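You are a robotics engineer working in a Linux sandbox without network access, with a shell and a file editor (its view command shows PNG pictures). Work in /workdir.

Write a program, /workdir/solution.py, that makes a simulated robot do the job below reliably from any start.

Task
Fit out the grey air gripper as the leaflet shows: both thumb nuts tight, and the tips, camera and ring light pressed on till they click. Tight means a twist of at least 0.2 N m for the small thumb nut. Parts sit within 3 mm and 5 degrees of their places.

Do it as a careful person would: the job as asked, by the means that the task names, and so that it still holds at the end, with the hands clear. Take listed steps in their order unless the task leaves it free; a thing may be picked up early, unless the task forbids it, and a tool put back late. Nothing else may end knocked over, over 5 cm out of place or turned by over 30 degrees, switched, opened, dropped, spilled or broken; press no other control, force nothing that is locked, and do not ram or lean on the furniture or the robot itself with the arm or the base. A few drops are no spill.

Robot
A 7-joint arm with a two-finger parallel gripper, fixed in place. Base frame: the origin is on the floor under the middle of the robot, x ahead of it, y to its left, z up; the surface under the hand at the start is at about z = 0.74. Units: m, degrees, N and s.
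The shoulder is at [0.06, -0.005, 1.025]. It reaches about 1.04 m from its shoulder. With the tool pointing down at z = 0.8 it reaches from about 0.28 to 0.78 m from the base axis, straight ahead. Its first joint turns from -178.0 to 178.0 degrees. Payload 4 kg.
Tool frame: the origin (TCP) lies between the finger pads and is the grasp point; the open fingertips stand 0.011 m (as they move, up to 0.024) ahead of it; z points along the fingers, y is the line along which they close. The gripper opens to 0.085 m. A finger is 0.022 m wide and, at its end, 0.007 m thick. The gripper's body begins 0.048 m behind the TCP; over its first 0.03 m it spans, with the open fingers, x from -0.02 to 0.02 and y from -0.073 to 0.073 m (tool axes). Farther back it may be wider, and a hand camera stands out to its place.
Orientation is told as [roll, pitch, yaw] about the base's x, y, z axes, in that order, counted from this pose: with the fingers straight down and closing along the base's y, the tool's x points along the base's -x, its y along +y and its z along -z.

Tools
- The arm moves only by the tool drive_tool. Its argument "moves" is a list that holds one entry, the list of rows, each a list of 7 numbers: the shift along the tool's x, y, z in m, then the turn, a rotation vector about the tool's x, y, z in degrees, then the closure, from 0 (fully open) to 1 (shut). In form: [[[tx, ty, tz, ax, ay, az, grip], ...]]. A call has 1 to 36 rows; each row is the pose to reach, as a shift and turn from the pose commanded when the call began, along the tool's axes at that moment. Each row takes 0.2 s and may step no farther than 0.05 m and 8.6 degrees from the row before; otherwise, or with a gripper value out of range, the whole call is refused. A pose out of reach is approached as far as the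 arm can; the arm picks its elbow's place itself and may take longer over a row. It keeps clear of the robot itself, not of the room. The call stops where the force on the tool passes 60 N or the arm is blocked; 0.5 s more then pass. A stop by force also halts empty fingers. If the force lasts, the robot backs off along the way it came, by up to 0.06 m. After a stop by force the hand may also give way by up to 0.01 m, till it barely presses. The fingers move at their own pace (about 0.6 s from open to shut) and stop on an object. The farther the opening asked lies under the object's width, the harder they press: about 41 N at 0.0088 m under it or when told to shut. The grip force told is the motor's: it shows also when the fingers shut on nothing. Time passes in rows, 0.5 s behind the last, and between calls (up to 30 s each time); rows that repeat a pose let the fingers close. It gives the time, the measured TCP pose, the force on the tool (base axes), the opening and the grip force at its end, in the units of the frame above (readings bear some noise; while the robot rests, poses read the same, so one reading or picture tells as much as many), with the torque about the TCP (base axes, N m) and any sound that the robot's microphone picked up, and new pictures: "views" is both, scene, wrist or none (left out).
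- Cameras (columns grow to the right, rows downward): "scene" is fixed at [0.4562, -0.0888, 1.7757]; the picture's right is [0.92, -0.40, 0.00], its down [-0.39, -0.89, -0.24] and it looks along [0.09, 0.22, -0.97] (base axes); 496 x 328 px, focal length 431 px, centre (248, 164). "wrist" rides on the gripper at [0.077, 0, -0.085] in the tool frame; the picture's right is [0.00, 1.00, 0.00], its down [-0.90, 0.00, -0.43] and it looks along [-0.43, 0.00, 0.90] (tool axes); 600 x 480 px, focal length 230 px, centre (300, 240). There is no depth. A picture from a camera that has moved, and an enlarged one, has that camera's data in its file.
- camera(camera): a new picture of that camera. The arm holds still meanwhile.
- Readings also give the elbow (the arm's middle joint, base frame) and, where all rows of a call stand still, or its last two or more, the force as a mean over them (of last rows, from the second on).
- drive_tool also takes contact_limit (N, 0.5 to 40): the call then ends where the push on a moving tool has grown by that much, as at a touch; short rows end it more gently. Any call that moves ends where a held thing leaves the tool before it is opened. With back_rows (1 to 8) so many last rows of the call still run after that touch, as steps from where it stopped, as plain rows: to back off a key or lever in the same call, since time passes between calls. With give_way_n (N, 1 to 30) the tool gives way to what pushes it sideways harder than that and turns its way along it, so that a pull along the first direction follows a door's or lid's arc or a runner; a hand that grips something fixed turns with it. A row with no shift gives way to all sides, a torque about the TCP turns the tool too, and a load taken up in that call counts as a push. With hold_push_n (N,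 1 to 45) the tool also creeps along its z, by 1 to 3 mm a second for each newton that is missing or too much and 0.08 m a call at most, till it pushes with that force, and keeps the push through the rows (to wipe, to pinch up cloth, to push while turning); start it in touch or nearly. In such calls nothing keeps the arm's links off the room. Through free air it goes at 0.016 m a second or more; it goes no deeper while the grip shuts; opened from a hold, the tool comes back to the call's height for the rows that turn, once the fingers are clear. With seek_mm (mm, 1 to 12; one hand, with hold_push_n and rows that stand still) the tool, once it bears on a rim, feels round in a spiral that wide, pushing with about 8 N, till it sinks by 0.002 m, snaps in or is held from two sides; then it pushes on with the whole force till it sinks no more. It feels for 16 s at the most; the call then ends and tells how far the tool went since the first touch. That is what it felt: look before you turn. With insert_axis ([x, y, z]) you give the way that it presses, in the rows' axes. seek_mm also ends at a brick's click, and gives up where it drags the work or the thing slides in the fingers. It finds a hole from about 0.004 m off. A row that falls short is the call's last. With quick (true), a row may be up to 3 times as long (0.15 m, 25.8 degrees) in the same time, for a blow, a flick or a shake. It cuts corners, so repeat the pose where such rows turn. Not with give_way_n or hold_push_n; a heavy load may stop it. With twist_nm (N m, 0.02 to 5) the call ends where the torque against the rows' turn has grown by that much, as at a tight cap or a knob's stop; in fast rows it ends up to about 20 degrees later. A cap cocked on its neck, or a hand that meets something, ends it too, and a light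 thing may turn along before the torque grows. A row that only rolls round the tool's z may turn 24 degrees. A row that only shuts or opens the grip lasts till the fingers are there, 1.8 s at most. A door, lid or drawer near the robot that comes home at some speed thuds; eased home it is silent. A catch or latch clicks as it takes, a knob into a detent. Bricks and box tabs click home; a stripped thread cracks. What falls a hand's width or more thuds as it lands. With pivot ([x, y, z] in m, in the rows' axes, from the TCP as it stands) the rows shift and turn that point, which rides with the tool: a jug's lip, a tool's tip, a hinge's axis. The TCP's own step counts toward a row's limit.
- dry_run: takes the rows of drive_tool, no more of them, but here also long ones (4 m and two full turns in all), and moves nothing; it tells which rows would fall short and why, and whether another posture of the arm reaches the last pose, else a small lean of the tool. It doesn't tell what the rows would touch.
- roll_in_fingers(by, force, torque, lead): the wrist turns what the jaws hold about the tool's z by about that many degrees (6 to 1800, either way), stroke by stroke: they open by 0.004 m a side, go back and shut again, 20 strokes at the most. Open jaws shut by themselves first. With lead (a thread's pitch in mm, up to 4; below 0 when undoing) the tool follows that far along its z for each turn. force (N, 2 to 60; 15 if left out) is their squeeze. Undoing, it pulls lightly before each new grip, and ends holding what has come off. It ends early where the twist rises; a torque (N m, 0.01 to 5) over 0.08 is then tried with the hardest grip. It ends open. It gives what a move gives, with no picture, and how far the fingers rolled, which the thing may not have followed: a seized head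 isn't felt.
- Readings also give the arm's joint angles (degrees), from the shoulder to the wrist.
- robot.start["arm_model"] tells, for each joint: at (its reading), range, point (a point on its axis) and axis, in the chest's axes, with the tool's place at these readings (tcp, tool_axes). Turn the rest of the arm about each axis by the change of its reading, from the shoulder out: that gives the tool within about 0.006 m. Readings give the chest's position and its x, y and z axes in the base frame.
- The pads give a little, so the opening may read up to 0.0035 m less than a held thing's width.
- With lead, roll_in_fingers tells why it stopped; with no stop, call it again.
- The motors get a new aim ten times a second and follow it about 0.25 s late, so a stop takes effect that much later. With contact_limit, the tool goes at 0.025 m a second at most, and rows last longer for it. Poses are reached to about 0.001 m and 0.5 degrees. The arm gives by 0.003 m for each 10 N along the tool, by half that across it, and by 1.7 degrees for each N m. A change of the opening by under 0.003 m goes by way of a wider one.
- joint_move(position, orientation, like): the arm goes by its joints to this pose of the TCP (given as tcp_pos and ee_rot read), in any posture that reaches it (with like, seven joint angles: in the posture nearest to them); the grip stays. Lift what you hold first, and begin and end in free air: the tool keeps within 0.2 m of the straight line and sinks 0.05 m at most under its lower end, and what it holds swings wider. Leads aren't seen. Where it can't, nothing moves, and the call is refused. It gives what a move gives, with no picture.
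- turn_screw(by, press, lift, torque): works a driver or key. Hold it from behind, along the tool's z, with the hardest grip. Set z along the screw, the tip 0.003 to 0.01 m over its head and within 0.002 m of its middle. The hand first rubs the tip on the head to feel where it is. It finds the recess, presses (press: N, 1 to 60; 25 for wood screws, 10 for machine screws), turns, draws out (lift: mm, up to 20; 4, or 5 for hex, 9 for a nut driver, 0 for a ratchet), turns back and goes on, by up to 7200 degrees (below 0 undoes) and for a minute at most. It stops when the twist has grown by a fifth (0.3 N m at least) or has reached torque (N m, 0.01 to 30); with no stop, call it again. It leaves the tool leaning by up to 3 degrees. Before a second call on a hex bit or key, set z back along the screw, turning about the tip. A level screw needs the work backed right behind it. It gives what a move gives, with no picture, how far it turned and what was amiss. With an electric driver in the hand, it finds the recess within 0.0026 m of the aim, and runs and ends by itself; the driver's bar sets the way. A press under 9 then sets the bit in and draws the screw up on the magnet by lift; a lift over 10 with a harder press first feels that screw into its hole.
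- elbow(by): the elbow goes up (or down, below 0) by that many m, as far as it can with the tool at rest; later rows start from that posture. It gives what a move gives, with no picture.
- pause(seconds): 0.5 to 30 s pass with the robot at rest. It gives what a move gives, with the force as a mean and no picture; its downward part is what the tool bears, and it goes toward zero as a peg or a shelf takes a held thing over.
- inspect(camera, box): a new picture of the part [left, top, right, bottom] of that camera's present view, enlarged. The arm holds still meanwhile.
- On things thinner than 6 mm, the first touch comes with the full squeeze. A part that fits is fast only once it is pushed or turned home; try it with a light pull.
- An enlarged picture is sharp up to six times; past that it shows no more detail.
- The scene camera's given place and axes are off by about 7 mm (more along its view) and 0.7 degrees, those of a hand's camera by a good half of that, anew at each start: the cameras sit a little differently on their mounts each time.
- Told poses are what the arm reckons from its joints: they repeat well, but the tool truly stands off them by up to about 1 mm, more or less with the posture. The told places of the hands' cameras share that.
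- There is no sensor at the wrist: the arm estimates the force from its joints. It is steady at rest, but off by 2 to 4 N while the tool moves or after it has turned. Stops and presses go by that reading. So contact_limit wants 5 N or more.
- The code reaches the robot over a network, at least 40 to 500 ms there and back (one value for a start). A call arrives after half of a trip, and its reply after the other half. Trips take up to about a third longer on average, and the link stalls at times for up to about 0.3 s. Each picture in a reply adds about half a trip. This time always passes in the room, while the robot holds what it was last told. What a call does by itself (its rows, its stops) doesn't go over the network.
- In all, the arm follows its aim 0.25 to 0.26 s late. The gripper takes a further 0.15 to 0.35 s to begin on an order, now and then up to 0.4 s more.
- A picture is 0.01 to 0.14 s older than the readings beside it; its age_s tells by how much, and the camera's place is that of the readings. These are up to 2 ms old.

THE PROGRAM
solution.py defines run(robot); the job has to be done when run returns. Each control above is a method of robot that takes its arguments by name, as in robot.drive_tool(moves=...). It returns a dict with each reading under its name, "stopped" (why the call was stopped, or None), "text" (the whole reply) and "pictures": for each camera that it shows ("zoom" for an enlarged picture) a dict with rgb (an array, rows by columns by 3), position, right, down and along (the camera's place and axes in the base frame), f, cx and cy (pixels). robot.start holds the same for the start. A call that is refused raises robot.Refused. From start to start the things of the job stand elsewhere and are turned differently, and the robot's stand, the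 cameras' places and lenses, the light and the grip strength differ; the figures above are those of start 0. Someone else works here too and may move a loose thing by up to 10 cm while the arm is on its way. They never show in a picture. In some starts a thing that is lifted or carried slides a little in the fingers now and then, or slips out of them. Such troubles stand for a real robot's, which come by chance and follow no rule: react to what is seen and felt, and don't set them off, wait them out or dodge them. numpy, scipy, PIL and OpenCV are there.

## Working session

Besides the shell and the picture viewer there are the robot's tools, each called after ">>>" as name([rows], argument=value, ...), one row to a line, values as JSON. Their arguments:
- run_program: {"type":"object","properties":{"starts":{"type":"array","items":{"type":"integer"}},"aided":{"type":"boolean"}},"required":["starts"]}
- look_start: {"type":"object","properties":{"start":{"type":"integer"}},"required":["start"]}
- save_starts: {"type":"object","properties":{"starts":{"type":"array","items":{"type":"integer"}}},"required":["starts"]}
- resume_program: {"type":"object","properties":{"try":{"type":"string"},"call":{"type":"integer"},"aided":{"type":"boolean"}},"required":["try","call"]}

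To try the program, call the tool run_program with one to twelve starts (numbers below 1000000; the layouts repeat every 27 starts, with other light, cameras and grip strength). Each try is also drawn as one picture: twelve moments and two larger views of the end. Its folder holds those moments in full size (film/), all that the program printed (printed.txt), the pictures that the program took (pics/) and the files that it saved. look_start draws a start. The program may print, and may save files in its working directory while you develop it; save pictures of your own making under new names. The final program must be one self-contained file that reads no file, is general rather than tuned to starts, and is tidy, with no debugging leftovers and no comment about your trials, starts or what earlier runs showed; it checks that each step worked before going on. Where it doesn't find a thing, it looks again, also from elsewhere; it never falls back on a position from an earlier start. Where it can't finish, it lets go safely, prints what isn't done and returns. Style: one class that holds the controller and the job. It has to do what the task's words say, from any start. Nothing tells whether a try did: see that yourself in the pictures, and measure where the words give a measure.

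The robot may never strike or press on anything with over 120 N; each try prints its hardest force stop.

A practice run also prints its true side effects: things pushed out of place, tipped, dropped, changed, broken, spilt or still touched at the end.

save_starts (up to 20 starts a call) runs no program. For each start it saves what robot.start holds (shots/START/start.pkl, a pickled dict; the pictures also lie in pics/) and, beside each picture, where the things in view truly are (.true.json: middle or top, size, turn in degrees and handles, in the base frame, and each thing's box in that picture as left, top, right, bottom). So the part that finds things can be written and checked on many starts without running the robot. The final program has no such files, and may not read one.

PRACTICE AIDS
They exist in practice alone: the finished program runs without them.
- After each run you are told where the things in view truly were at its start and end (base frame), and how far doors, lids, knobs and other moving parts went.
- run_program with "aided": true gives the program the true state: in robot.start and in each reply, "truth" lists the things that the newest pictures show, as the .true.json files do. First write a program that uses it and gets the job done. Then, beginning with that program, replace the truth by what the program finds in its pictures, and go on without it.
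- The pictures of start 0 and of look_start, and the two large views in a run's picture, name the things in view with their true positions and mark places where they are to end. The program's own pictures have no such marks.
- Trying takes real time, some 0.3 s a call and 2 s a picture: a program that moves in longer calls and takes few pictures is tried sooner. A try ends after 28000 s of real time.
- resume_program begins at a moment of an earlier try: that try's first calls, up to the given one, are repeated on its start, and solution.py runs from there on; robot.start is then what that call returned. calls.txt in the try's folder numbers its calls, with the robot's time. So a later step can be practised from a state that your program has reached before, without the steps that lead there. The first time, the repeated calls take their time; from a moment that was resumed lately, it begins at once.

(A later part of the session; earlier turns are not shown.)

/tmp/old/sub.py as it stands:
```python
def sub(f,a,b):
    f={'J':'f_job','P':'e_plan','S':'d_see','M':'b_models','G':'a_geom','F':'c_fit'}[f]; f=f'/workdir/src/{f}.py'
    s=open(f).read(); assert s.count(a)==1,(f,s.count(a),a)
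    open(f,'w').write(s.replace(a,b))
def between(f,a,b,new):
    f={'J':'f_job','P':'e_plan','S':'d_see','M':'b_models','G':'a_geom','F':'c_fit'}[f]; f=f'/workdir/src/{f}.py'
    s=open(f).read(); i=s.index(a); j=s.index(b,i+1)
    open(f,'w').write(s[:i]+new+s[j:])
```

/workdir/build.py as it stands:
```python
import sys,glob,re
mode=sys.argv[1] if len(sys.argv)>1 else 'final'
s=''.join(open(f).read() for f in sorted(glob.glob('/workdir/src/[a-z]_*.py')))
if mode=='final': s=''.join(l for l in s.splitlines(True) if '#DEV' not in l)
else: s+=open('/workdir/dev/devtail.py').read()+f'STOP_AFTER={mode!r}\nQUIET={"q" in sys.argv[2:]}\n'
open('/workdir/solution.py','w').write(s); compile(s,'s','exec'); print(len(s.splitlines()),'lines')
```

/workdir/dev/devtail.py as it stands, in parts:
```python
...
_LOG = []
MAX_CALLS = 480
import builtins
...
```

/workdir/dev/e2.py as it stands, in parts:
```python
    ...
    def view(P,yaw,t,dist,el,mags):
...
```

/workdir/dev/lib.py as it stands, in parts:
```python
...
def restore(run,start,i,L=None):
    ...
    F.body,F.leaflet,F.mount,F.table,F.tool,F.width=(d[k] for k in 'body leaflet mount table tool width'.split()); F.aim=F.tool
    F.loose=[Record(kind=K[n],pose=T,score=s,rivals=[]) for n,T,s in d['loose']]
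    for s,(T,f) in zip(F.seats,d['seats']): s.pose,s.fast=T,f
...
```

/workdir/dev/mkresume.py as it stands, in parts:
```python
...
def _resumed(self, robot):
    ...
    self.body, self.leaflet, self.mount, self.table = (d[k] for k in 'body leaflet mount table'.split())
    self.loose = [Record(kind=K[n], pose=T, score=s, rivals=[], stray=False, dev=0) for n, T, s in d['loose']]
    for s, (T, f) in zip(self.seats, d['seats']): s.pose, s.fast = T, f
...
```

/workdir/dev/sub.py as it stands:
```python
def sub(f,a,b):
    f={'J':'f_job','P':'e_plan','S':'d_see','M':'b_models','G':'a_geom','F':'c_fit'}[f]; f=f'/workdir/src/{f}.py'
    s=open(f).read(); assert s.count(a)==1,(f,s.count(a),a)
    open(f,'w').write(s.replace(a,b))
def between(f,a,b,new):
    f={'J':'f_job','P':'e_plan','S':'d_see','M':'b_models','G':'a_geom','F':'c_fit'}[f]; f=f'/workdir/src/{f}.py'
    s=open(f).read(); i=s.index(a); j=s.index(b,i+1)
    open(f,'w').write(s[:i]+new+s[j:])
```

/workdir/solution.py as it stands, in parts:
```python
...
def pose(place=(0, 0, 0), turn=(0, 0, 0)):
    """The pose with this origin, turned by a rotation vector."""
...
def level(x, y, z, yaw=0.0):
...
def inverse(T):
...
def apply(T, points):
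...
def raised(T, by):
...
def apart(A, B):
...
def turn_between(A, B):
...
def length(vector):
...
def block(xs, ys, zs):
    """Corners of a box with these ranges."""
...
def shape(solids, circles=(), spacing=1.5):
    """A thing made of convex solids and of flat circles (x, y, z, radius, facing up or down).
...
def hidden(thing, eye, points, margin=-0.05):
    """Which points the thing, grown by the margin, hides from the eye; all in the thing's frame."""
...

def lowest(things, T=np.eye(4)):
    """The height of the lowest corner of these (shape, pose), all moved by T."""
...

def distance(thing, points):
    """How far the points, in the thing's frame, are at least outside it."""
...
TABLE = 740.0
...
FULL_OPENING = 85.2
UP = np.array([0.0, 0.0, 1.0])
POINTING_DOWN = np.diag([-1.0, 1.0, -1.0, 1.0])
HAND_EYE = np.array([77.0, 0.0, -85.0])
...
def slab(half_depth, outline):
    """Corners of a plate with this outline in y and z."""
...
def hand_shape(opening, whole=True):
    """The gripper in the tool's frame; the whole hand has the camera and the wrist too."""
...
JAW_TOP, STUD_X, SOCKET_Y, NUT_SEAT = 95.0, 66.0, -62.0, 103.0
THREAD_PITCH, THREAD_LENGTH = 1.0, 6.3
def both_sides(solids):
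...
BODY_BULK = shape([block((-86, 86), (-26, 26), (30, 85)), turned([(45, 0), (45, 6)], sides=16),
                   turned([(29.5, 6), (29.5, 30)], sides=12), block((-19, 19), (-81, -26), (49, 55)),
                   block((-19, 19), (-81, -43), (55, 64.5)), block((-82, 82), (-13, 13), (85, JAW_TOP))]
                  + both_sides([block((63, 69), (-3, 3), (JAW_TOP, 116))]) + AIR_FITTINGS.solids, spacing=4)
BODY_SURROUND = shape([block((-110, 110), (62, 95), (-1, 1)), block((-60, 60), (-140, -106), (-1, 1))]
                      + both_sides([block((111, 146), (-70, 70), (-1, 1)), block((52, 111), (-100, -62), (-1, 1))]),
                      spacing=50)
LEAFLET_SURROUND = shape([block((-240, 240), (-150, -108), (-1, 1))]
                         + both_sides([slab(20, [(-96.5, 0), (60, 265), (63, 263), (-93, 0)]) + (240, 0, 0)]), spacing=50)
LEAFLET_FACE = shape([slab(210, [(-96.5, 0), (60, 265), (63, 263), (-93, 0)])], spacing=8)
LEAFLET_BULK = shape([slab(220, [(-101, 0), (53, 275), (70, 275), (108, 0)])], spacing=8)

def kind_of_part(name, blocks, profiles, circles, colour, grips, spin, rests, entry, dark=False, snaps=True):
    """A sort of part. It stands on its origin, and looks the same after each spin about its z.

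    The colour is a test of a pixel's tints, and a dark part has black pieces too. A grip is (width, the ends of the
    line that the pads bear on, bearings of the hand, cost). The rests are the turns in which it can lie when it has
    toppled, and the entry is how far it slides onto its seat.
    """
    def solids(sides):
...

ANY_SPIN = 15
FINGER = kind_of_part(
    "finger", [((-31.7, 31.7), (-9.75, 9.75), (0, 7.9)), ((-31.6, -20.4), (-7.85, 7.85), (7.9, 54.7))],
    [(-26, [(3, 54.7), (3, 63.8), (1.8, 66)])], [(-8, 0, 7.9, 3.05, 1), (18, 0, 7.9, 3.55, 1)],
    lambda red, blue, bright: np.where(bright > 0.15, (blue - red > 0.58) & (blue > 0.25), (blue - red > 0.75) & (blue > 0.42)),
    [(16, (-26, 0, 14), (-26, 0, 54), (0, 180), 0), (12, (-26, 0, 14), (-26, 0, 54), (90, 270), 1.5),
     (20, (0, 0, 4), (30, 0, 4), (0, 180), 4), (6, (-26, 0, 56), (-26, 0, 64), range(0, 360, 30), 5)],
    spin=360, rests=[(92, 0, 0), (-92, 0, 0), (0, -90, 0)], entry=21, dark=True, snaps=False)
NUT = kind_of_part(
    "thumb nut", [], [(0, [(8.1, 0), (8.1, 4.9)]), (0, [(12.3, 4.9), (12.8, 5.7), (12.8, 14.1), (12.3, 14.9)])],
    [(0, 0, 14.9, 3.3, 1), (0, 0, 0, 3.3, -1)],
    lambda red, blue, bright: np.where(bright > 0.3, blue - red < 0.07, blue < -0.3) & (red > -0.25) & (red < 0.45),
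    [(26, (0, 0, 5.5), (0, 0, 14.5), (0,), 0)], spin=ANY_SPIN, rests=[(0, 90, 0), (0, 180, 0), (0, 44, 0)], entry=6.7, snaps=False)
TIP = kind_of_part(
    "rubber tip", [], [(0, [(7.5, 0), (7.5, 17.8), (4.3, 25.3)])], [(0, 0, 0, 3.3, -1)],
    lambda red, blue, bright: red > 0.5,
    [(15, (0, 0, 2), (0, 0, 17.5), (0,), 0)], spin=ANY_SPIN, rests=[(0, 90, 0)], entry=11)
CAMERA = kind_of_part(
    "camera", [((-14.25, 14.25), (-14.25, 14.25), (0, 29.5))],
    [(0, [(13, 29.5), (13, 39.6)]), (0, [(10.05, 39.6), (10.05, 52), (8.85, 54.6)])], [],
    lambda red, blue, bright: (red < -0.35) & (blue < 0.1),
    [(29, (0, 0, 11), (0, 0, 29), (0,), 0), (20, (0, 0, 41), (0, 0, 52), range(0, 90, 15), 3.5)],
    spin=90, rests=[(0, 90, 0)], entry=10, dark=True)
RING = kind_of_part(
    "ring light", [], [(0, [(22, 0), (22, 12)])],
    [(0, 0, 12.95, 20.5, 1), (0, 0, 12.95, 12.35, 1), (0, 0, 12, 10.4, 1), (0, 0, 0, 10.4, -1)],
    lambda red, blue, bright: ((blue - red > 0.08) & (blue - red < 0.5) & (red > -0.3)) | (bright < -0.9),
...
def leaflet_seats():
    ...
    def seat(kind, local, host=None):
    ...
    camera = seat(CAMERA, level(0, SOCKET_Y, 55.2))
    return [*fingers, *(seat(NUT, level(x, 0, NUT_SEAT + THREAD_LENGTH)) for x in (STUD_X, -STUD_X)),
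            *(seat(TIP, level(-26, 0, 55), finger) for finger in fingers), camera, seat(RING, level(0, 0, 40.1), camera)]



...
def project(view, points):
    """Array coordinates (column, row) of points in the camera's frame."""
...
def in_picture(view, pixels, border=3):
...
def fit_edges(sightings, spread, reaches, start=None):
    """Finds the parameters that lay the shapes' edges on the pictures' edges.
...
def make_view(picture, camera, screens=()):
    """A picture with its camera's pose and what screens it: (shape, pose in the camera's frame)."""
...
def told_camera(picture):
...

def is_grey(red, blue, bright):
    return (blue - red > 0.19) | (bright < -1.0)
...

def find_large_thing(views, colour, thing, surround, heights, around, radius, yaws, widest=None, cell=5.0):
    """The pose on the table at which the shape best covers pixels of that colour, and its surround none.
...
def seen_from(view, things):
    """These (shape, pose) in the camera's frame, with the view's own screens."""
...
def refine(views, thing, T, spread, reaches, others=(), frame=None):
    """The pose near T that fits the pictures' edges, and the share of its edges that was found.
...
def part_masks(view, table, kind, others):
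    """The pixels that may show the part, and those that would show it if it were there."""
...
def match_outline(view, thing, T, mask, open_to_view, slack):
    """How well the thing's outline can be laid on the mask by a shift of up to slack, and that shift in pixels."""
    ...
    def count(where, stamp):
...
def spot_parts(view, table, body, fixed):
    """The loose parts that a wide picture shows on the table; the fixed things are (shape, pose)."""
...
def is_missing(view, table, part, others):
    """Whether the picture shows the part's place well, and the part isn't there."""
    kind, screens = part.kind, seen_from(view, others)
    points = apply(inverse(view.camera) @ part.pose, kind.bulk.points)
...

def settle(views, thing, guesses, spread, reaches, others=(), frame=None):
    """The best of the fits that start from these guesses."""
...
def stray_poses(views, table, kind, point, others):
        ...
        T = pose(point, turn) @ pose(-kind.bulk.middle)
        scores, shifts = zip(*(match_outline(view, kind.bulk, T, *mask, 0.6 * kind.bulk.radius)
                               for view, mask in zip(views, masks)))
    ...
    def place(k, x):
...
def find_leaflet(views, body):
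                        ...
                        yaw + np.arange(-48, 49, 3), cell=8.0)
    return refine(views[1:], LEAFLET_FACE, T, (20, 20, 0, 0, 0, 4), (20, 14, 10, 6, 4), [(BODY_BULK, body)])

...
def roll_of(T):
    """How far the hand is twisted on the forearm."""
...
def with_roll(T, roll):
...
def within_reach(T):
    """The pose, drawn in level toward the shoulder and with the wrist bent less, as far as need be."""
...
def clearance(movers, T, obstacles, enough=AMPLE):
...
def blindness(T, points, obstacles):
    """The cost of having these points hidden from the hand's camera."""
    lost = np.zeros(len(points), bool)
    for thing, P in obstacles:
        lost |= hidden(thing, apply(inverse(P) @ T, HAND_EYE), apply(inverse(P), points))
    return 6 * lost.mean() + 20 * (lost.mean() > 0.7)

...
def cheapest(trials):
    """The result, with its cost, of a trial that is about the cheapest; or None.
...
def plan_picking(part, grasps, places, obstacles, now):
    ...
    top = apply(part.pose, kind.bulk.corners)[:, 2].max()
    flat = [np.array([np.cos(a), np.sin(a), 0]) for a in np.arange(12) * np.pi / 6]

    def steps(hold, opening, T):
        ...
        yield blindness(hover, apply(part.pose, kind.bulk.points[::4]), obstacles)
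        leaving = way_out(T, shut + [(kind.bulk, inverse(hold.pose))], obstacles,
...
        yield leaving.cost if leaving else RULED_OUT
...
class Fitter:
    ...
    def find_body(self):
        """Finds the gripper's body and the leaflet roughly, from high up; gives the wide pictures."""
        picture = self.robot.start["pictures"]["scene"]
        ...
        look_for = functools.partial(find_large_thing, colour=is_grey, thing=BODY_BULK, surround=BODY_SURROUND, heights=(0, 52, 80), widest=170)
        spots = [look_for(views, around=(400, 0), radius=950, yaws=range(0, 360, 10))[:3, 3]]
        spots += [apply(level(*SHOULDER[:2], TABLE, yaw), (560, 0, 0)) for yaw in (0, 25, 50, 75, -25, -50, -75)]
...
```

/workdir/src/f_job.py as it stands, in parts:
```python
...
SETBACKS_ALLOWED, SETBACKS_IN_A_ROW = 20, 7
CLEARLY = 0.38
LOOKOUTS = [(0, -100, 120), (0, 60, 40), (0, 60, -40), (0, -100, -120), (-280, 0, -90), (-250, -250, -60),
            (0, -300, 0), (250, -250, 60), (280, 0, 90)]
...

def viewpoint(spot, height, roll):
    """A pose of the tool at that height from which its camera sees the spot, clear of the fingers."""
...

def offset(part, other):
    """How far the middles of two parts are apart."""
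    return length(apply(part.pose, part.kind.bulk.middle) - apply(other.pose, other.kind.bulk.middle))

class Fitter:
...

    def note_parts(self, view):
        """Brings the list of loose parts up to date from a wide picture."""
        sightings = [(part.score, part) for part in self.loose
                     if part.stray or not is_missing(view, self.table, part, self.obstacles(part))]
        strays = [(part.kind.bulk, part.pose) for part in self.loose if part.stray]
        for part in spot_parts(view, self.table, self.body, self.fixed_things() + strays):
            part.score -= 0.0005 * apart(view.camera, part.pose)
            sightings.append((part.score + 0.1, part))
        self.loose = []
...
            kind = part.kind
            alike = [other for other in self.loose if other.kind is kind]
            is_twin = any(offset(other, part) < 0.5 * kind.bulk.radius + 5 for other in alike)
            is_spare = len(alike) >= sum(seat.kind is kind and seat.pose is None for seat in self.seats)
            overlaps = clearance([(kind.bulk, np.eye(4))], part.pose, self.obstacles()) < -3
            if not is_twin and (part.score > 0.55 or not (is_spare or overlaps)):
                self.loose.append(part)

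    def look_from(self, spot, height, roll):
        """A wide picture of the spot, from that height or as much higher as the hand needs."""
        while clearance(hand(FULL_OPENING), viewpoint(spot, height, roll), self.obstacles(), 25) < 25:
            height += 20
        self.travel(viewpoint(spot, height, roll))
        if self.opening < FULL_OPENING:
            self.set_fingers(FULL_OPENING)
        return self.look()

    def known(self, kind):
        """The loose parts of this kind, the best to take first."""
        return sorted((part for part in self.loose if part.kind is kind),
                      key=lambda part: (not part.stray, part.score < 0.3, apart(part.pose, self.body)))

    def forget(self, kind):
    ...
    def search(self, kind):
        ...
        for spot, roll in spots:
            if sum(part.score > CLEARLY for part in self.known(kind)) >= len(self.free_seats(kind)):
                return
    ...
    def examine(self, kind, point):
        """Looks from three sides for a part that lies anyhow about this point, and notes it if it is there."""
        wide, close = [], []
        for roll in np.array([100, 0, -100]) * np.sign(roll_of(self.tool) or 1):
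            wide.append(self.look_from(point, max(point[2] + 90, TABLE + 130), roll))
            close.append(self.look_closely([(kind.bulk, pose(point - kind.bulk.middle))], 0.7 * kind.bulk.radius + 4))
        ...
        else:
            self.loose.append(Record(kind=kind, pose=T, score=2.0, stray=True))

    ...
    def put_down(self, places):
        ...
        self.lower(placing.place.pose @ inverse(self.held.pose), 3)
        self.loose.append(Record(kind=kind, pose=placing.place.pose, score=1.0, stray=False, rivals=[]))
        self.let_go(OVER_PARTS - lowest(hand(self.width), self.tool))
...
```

```bash
cd /workdir/dev && sed -i 's/part.score > CLEARLY/part.sure/' ../src/f_job.py && python - <<'E'
from sub import *
sub('J','CLEARLY = 0.38\n','')
between('J','def viewpoint(','def offset','''def viewpoint(spot, height, roll, aside=0.0):
    """A pose of the tool at that height from which its camera sees the spot, clear of the fingers."""
    T = with_roll(level(*spot[:2], height) @ POINTING_DOWN, roll)
    return within_reach(T @ pose((0.2 * (height - HAND_EYE[2] - spot[2]) - HAND_EYE[0], aside, 0)))


def middle_of(part):
    return apply(part.pose, part.kind.bulk.middle)


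''')
sub('J','length(apply(part.pose, part.kind.bulk.middle) - apply(other.pose, other.kind.bulk.middle))','length(middle_of(part) - middle_of(other))')
between('J','    def note_parts(','    def known(','''    def note_parts(self, view):
        """Brings the list of loose parts up to date from a wide picture.

        A sighting isn't sure if it is faint, or in line with the assembly, since the part may then lie on that.
        """
        sightings = [(part.score, part) for part in self.loose
                     if part.stray or not is_missing(view, self.table, part, self.obstacles(part))]
        strays = [(part.kind.bulk, part.pose) for part in self.loose if part.stray]
        for part in spot_parts(view, self.table, self.body, self.fixed_things() + strays):
            part.score -= 0.0005 * apart(view.camera, part.pose)
            part.sure = part.score > 0.38 and not behind(self.fixed_things(), view.camera[:3, 3], [middle_of(part)], 12)[0]
            sightings.append((part.score + 0.1, part))
        self.loose = []
        for _, part in sorted(sightings, key=first, reverse=True):
            kind, alike = part.kind, self.known(part.kind)
            twin = next((other for other in alike if offset(other, part) < 0.5 * kind.bulk.radius + 5), None)
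            is_spare = len(alike) >= len(self.free_seats(kind))
            overlaps = clearance([(kind.bulk, np.eye(4))], part.pose, self.obstacles()) < -3
            if twin:
                twin.sure = twin.sure or part.sure
            elif part.score > 0.55 or not (is_spare or overlaps):
                self.loose.append(part)

    def look_from(self, spot, height, roll, aside=0.0):
        """A wide picture of the spot, from that height or as much higher as the hand needs."""
        poses = (viewpoint(spot, z, roll, aside) for z in itertools.count(height, 20))
        self.travel(next(T for T in poses if clearance(hand(FULL_OPENING), T, self.obstacles(), 25) >= 25))
        if self.opening < FULL_OPENING:
            self.set_fingers(FULL_OPENING)
        return self.look()

''')
sub('J','''        for roll in np.array([100, 0, -100]) * np.sign(roll_of(self.tool) or 1):
            wide.append(self.look_from(point, max(point[2] + 90, TABLE + 130), roll))''','''        for roll, aside in ((45, -110), (45, 110), (0, 0), (-45, 110), (-45, -110)):
            wide.append(self.look_from(point, max(point[2] + 100, TABLE + 130), roll, aside))''')
sub('J','Looks from three sides','Looks from all sides')
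sub('J','score=1.0, stray=False,','score=1.0, sure=True, stray=False,')
sub('J','score=2.0, stray=True','score=2.0, sure=True, stray=True')
sub('G','''def lowest(''','''def behind(things, eye, points, margin=-0.05):
    """Which points any of these (shape, pose) hides from the eye."""
    out = np.zeros(len(points), bool)
    for thing, T in things:
        out |= hidden(thing, apply(inverse(T), eye), apply(inverse(T), points), margin)
    return out


def lowest(''')
between('P','    lost = np.zeros(len(points), bool)','    return 6 * lost','''    lost = behind(obstacles, apply(T, HAND_EYE), points)
''')
between('S','    kind, screens = part.kind, seen_from(view, others)','def settle(','''    kind, points = part.kind, apply(inverse(view.camera) @ part.pose, part.kind.bulk.points)
    in_sight = (in_picture(view, project(view, points)) & (points[:, 2] > 30) & (length(points) < 500)
                & ~behind(seen_from(view, others), (0, 0, 0), points, -0.6))
    return (in_sight.mean() > 0.6
            and match_outline(view, kind.bulk, part.pose, *part_masks(view, table, kind, others), 3)[0] < 0.3)


''')
sub('S','*mask, 0.6 * kind.bulk.radius)','*mask, 0.5 * kind.bulk.radius + 5)')
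E
sed -i 's/stray=False, dev=0/stray=False, sure=s > .38, dev=0/' mkresume.py; sed -i 's/rivals=\[\]) for/rivals=[],stray=False,sure=s>.38) for/' lib.py
cd .. && python build.py full q && python dev/mkresume.py; echo "MAX_CALLS=90" >> solution.py
```

```text
1774 lines
```

>>> resume_program(try="028_start5", call=358, aided=true)

```text
start 5: the program ran to its end; ended at 938 s after 59 calls; force stops 0; side effects: none; picture: runs/034_start5/film.png
truly, at the start (base frame, m): gripper finger middle [0.79, 0.312, 0.773], turned -4.0 degrees; gripper finger middle [0.643, -0.355, 0.773], turned -38.0 degrees; small thumb nut middle [0.548, 0.061, 0.747], turned -173.0 degrees; rubber tip middle [0.596, 0.289, 0.753], turned 89.0 degrees; small thumb nut middle [0.557, -0.061, 0.747], turned 152.0 degrees; rubber tip middle [0.653, -0.119, 0.753], turned 30.0 degrees; small camera middle [0.631, -0.038, 0.767], turned 67.0 degrees; ring light middle [0.769, -0.171, 0.746], turned -105.0 degrees
truly, at the end (base frame, m): gripper finger middle [0.7, 0.048, 0.868], turned 90.0 degrees; gripper finger middle [0.7, -0.048, 0.868], turned -89.0 degrees; small thumb nut middle [0.7, 0.066, 0.85], turned 163.0 degrees; rubber tip middle [0.7, 0.022, 0.903], turned 90.0 degrees; small thumb nut middle [0.7, -0.066, 0.85], turned 135.0 degrees; rubber tip middle [0.699, -0.022, 0.903], turned 31.0 degrees; small camera middle [0.638, 0.0, 0.823], turned 0.0 degrees; ring light middle [0.769, -0.171, 0.746], turned -105.0 degrees; leaflet middle [0.979, -0.085, 0.873], turned -80.0 degrees
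The air gripper is fitted out.
```

>>> resume_program(try="028_start42", call=219, aided=true)

```text
start 42: the program ran to its end; ended at 711 s after 67 calls; force stops 0; side effects: none; picture: runs/035_start42/film.png
truly, at the start (base frame, m): gripper finger middle [0.68, -0.231, 0.773], turned 111.0 degrees; gripper finger middle [0.42, -0.325, 0.773], turned 138.0 degrees; small thumb nut middle [0.736, 0.215, 0.747], turned -166.0 degrees; rubber tip middle [0.446, 0.035, 0.753], turned -129.0 degrees; small thumb nut middle [0.505, -0.058, 0.747], turned 125.0 degrees; rubber tip middle [0.717, -0.157, 0.753], turned 146.0 degrees; small camera middle [0.779, 0.137, 0.767], turned -154.0 degrees; ring light middle [0.515, -0.24, 0.746], turned -8.0 degrees
truly, at the end (base frame, m): gripper finger middle [0.6, -0.148, 0.868], turned -91.0 degrees; gripper finger middle [0.6, -0.052, 0.868], turned 90.0 degrees; small thumb nut middle [0.6, -0.166, 0.85], turned 125.0 degrees; rubber tip middle [0.446, 0.035, 0.753], turned -129.0 degrees; small thumb nut middle [0.6, -0.034, 0.85], turned 95.0 degrees; rubber tip middle [0.733, -0.169, 0.747], turned 49.0 degrees; small camera middle [0.779, 0.137, 0.767], turned -154.0 degrees; ring light middle [0.515, -0.24, 0.746], turned -8.0 degrees; leaflet middle [0.908, -0.17, 0.873], turned -84.0 degrees
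The air gripper is fitted out.
```

```bash
cd /workdir; for r in 034 035; do echo == $r; grep -E "stray|pick|elbow|Setb|grip|held|!" runs/${r}_*/out.txt | cut -c1-180 | head -14; done
```

```text
== 034
[26 858s]   stray [ -0.48 -72.25  82.4 ] [  0.59 -58.14  85.21] 33.28 0.73
[26 858s] pick camera [626.93  -0.11 802.39] cost 5.76 w 29 lean 11.72 roll -3.12 room 6.00 [0. 0. 3.] [ 0.  0. 25.] REGRASP
[30 884s]   stray again 0.98
[33 890s]   grip 28.80 [-0.17  0.08  0.32] [2.0, -0.2, 1.9]
[37 899s]   held [ 0.39 -0.31  0.  ] [-0.    0.07  0.  ] 0.99
[42 908s] pick camera [500.03   0.02 740.  ] cost 2.85 w 29 lean 15.00 roll -96.56 room 6.00 [0. 0. 3.] [0. 0. 3.] direct
[49 921s]   grip 28.80 [-0.4  -0.22  0.63] [-0.1, 1.0, -0.1]
[53 929s]   held [ 0.03 -0.07 -0.07] [-0.   -0.25  0.  ] 0.87
The air gripper is fitted out.
== 035
[10 534s]    ! ['out of reach, approached as far as the arm can: row 1']
[10 534s] elbow [-54.3, 54.0, -96.0, 83.5, 54.3, 98.4, 73.2] [-32.6, 23.9, -28.9, 84.3, 11.6, 74.8, 109.9] 0.51 3.90 62.44
[28 552s]   stray [ 54.56   3.43 115.11] [ 55.29   3.19 114.87] 65.44 0.85
[28 552s] pick thumb nut [ 601.89 -162.16  851.78] cost 6.03 w 26 lean 6.17 roll -84.59 room 5.84 [0. 0. 3.] [ 0.  0. 25.] direct
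[32 565s]   stray again 0.98
[35 569s]   grip 25.20 [0.58 0.47 0.08] [-0.9, 0.1, -0.9]
[39 576s]   held [-0.57  0.43  0.16] [-0.  -1.4  0. ] 0.89
The air gripper is fitted out.
```

```bash
cd /workdir && python build.py final && awk 'length>120 {print FNR": "$0}' solution.py; python -m pyflakes solution.py 2>&1 | head; python - <<'E'
import re,collections
s=open('/workdir/solution.py').read()
names=re.findall(r'def (\w+)',s)+re.findall(r'\b([A-Z][A-Z_]{2,})\b',s)
print([n for n in set(names) if len(re.findall(r'\b'+n+r'\b',s))<2])
E
```

```text
1700 lines
226:                          + both_sides([slab(20, [(-96.5, 0), (60, 265), (63, 263), (-93, 0)]) + (240, 0, 0)]), spacing=50)
242:     grips = [Record(width=width, spots=np.linspace(a, b, 20), span=length(np.subtract(a, b)), bearings=bearings, cost=cost)
246:                   grips=grips, spins=[level(0, 0, 0, yaw) for yaw in range(0, 360, spin)], spin=spin, entry=entry, snaps=snaps,
254:     lambda red, blue, bright: np.where(bright > 0.15, (blue - red > 0.58) & (blue > 0.25), (blue - red > 0.75) & (blue > 0.42)),
262:     [(26, (0, 0, 5.5), (0, 0, 14.5), (0,), 0)], spin=ANY_SPIN, rests=[(0, 90, 0), (0, 180, 0), (0, 44, 0)], entry=6.7, snaps=False)
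289:             *(seat(TIP, level(-26, 0, 55), finger) for finger in fingers), camera, seat(RING, level(0, 0, 40.1), camera)]
474:     inside, outside = (np.array([(distance(solid, flat + (0, 0, z)) < cell / 2).reshape(2 * half + 1, -1) for z in heights])
599:             if part.score > 0.27 and not any(other.kind is kind and apart(other.pose, part.pose) < 14 for other in found):
669:     x, shares = fit_edges(sightings, [20, 20, 8, 8, 8, 1, 1, 1, 3] + [0.2] * 3 * len(views), (4, 3, 2, 1.5, 1, 1), start)
676:     T = find_large_thing(views, is_white, LEAFLET_FACE, LEAFLET_SURROUND, (0, 15, 35, 70, 110, 150), apply(body, (0, 250, 0)), 650,
956:                           [3 * UP, 25 * UP, coming.sidestep] + [3 * UP + way * by for way in flat for by in (10, 25, 50)])
961:     return cheapest((hold.cost + lean_cost(T) + 20 * abs(T[2, 1]) + 0.006 * turn_between(now, T), steps(hold, opening, T))
1183:         views = [make_view(picture, camera, [(hand_shape(round(self.width)), inverse(camera) @ self.tool)]), self.first_view]
1184:         look_for = functools.partial(find_large_thing, colour=is_grey, thing=BODY_BULK, surround=BODY_SURROUND, heights=(0, 52, 80), widest=170)
1231:             part.sure = part.score > 0.38 and not behind(self.fixed_things(), view.camera[:3, 3], [middle_of(part)], 12)[0]
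1458:             view = self.look_closely([(kind.bulk, self.tool @ self.held.pose), (kind.bulk, raised(placing.place.pose, -8))], 14)
1584:                 path += [grip @ level(0, 0, min((stroke + k / 5) * lead, depth), -angle) for k, angle in enumerate(sweep)]
1671:                 if placing := plan_placing(kind, self.held.width, inverse(self.held.pose), places, obstacles, self.tool):
python3.13: No module named pyflakes
['TM_CCORR', 'CC_STAT_AREA', 'MORPH_ELLIPSE', 'TCP', 'BORDER_REPLICATE', '__init__', 'BORDER_CONSTANT']
```

```bash
cd /workdir/dev && python - <<'E'
from sub import *
between('M','LEAFLET_SURROUND =','LEAFLET_BULK =','''LEAFLET_PROFILE = [(-96.5, 0), (60, 265), (63, 263), (-93, 0)]
LEAFLET_FACE = shape([slab(210, LEAFLET_PROFILE)], spacing=8)
LEAFLET_SURROUND = shape([block((-240, 240), (-150, -108), (-1, 1))]
                         + both_sides([slab(20, LEAFLET_PROFILE) + (240, 0, 0)]), spacing=50)
''')
between('M','    grips = [Record(width','ANY_SPIN = 15','''    grips = [Record(width=width, spots=np.linspace(a, b, 20), span=length(np.subtract(a, b)), bearings=bearings,
                    cost=cost) for width, a, b, bearings, cost in grips]
    turns = [pose(turn=turn) for turn in [(0, 0, 0), *rests]]
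    return Record(name=name, shape=shape(solids(40), circles, spacing=1.0), bulk=bulk, colour=colour, dark=dark,
                  grips=grips, spin=spin, spins=[level(0, 0, 0, yaw) for yaw in range(0, 360, spin)],
                  rests=[raised(turn, TABLE - lowest([(bulk, turn)])) for turn in turns], entry=entry, snaps=snaps)


def is_blue(red, blue, bright):
    return np.where(bright > 0.15, (blue - red > 0.58) & (blue > 0.25), (blue - red > 0.75) & (blue > 0.42))


def is_brass(red, blue, bright):
    return np.where(bright > 0.3, blue - red < 0.07, blue < -0.3) & (red > -0.25) & (red < 0.45)


def is_orange(red, blue, bright):
    return red > 0.5


def is_green(red, blue, bright):
    return (red < -0.35) & (blue < 0.1)


def is_black_or_white(red, blue, bright):
    return ((blue - red > 0.08) & (blue - red < 0.5) & (red > -0.3)) | (bright < -0.9)


def is_grey(red, blue, bright):
    return (blue - red > 0.19) | (bright < -1.0)


def is_paper(red, blue, bright):
    return (blue - red > 0.075) & (blue - red < 0.195) & (bright > -1.0)


''')
between('M','FINGER = kind_of_part(','KINDS =','''FINGER = kind_of_part(
    "finger", blocks=[((-31.7, 31.7), (-9.75, 9.75), (0, 7.9)), ((-31.6, -20.4), (-7.85, 7.85), (7.9, 54.7))],
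    profiles=[(-26, [(3, 54.7), (3, 63.8), (1.8, 66)])], circles=[(-8, 0, 7.9, 3.05, 1), (18, 0, 7.9, 3.55, 1)],
    grips=[(16, (-26, 0, 14), (-26, 0, 54), (0, 180), 0), (12, (-26, 0, 14), (-26, 0, 54), (90, 270), 1.5),
           (20, (0, 0, 4), (30, 0, 4), (0, 180), 4), (6, (-26, 0, 56), (-26, 0, 64), range(0, 360, 30), 5)],
    colour=is_blue, spin=360, rests=[(92, 0, 0), (-92, 0, 0), (0, -90, 0)], entry=21, dark=True, snaps=False)
NUT = kind_of_part(
    "thumb nut", blocks=[],
    profiles=[(0, [(8.1, 0), (8.1, 4.9)]), (0, [(12.3, 4.9), (12.8, 5.7), (12.8, 14.1), (12.3, 14.9)])],
    circles=[(0, 0, 14.9, 3.3, 1), (0, 0, 0, 3.3, -1)], grips=[(26, (0, 0, 5.5), (0, 0, 14.5), (0,), 0)],
    colour=is_brass, spin=ANY_SPIN, rests=[(0, 90, 0), (0, 180, 0), (0, 44, 0)], entry=6.7, snaps=False)
TIP = kind_of_part(
    "rubber tip", blocks=[], profiles=[(0, [(7.5, 0), (7.5, 17.8), (4.3, 25.3)])], circles=[(0, 0, 0, 3.3, -1)],
    grips=[(15, (0, 0, 2), (0, 0, 17.5), (0,), 0)], colour=is_orange, spin=ANY_SPIN, rests=[(0, 90, 0)], entry=11)
CAMERA = kind_of_part(
    "camera", blocks=[((-14.25, 14.25), (-14.25, 14.25), (0, 29.5))],
    profiles=[(0, [(13, 29.5), (13, 39.6)]), (0, [(10.05, 39.6), (10.05, 52), (8.85, 54.6)])], circles=[],
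    grips=[(29, (0, 0, 11), (0, 0, 29), (0,), 0), (20, (0, 0, 41), (0, 0, 52), range(0, 90, 15), 3.5)],
    colour=is_green, spin=90, rests=[(0, 90, 0)], entry=10, dark=True)
RING = kind_of_part(
    "ring light", blocks=[], profiles=[(0, [(22, 0), (22, 12)])],
    circles=[(0, 0, 12.95, 20.5, 1), (0, 0, 12.95, 12.35, 1), (0, 0, 12, 10.4, 1), (0, 0, 0, 10.4, -1)],
    grips=[(44, (0, 0, 1.5), (0, 0, 12), (0,), 0)],
    colour=is_black_or_white, spin=ANY_SPIN, rests=[(0, 90, 0), (0, 180, 0)], entry=15, dark=True)
''')
sub('M','''    The colour is a test of a pixel's tints, and a dark part has black pieces too. A grip is (width, the ends of the
    line that the pads bear on, bearings of the hand, cost). The rests are the turns in which it can lie when it has
    toppled, and the entry is how far it slides onto its seat.
''','''    It is made of blocks, of turned profiles that each stand at some x, and of flat circles. The colour is a test of a
    pixel's tints, and a dark part has black pieces too. A grip is (width, the ends of the line that the pads bear on,
    bearings of the hand, cost). The rests are the turns in which it can lie when it has toppled, and the entry is how
    far it slides onto its seat.
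''')
sub('M','''    return [*fingers, *(seat(NUT, level(x, 0, NUT_SEAT + THREAD_LENGTH)) for x in (STUD_X, -STUD_X)),
            *(seat(TIP, level(-26, 0, 55), finger) for finger in fingers), camera, seat(RING, level(0, 0, 40.1), camera)]

''','''    nuts = [seat(NUT, level(x, 0, NUT_SEAT + THREAD_LENGTH)) for x in (STUD_X, -STUD_X)]
    tips = [seat(TIP, level(-26, 0, 55), finger) for finger in fingers]
    return [*fingers, *nuts, *tips, camera, seat(RING, level(0, 0, 40.1), camera)]
''')
between('S','def is_grey(','def find_large_thing','')
sub('S','''    inside, outside = (np.array([(distance(solid, flat + (0, 0, z)) < cell / 2).reshape(2 * half + 1, -1) for z in heights])
                       for solid in (thing, surround))''','''    inside, outside = (np.array([(distance(solid, flat + (0, 0, z)) < cell / 2).reshape(2 * half + 1, -1)
                                 for z in heights]) for solid in (thing, surround))''')
sub('S','''part.score > 0.27 and not any(other.kind is kind and apart(other.pose, part.pose) < 14 for other in found):''','''part.score > 0.27 and all(apart(other.pose, part.pose) > 14 for other in found if other.kind is kind):''')
sub('S','''    x, shares = fit_edges(sightings, [20, 20, 8, 8, 8, 1, 1, 1, 3] + [0.2] * 3 * len(views), (4, 3, 2, 1.5, 1, 1), start)''',
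'''    spread = [20, 20, 8, 8, 8, 1, 1, 1, 3] + [0.2] * 3 * len(views)
    x, shares = fit_edges(sightings, spread, (4, 3, 2, 1.5, 1, 1), start)''')
between('S','    T = find_large_thing(views, is_white','    return refine(views[1:]','''    T = find_large_thing(views, is_paper, LEAFLET_FACE, LEAFLET_SURROUND, heights=(0, 15, 35, 70, 110, 150),
                         around=apply(body, (0, 250, 0)), radius=650, yaws=yaw + np.arange(-48, 49, 3), cell=8.0)
''')
sub('P','''        leaving = way_out(T, shut + [(kind.bulk, inverse(hold.pose))], obstacles,
                          [3 * UP, 25 * UP, coming.sidestep] + [3 * UP + way * by for way in flat for by in (10, 25, 50)])''',
'''        leaving = way_out(T, shut + [(kind.bulk, inverse(hold.pose))], obstacles,
                          [3 * UP, 25 * UP, coming.sidestep] + sideways)''')
sub('P','''    flat = [np.array([np.cos(a), np.sin(a), 0]) for a in np.arange(12) * np.pi / 6]''','''    sideways = [apply(level(0, 0, 3, yaw), (by, 0, 0)) for yaw in range(0, 360, 30) for by in (10, 25, 50)]''')
sub('P','''    return cheapest((hold.cost + lean_cost(T) + 20 * abs(T[2, 1]) + 0.006 * turn_between(now, T), steps(hold, opening, T))
                    for hold, opening, T in grasps)''','''    return cheapest((hold.cost + lean_cost(T) + 20 * abs(T[2, 1]) + 0.006 * turn_between(now, T),
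                     steps(hold, opening, T)) for hold, opening, T in grasps)''')
between('J','''        """Finds the gripper's body and''','        spots = [look_for','''        """Finds the gripper's body and the leaflet roughly, from high up; gives the last wide picture."""
        picture = self.robot.start["pictures"]["scene"]
        camera = told_camera(picture)
        scene = make_view(picture, camera, [(hand_shape(round(self.width)), inverse(camera) @ self.tool)])
        views = [scene, self.first_view]
        look_for = functools.partial(find_large_thing, colour=is_grey, thing=BODY_BULK, surround=BODY_SURROUND,
                                     heights=(0, 52, 80), widest=170)
''')
sub('J','''            part.sure = part.score > 0.38 and not behind(self.fixed_things(), view.camera[:3, 3], [middle_of(part)], 12)[0]
''','''            in_line = behind(self.fixed_things(), view.camera[:3, 3], [middle_of(part)], 12).any()
            part.sure = part.score > 0.38 and not in_line
''')
sub('J','''            view = self.look_closely([(kind.bulk, self.tool @ self.held.pose), (kind.bulk, raised(placing.place.pose, -8))], 14)
''','''            poses = self.tool @ self.held.pose, raised(placing.place.pose, -8)
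            view = self.look_closely([(kind.bulk, T) for T in poses], 14)
''')
sub('J','''                path += [grip @ level(0, 0, min((stroke + k / 5) * lead, depth), -angle) for k, angle in enumerate(sweep)]
''','''                path += [grip @ level(0, 0, min((stroke + k / 5) * lead, depth), -angle)
                         for k, angle in enumerate(sweep)]
''')
sub('J','''                if placing := plan_placing(kind, self.held.width, inverse(self.held.pose), places, obstacles, self.tool):
''','''                placing = plan_placing(kind, self.held.width, inverse(self.held.pose), places, obstacles, self.tool)
                if placing:
''')
s=open('/workdir/build.py').read()
s=s.replace("open('/workdir/solution.py','w')","s=re.sub(r'\\n+(# -{60})',r'\\n\\n\\n\\1',s)\nopen('/workdir/solution.py','w')")
open('/workdir/build.py','w').write(s)
E
cd .. && python build.py final && awk 'length>120 {print FNR": "$0}' solution.py; sed -i 's/^MAX_CALLS = 480/MAX_CALLS = 750/' dev/devtail.py; python build.py full q; rm -rf /tmp/src_036; cp -r src /tmp/src_036
```

```text
1727 lines
1801 lines
```

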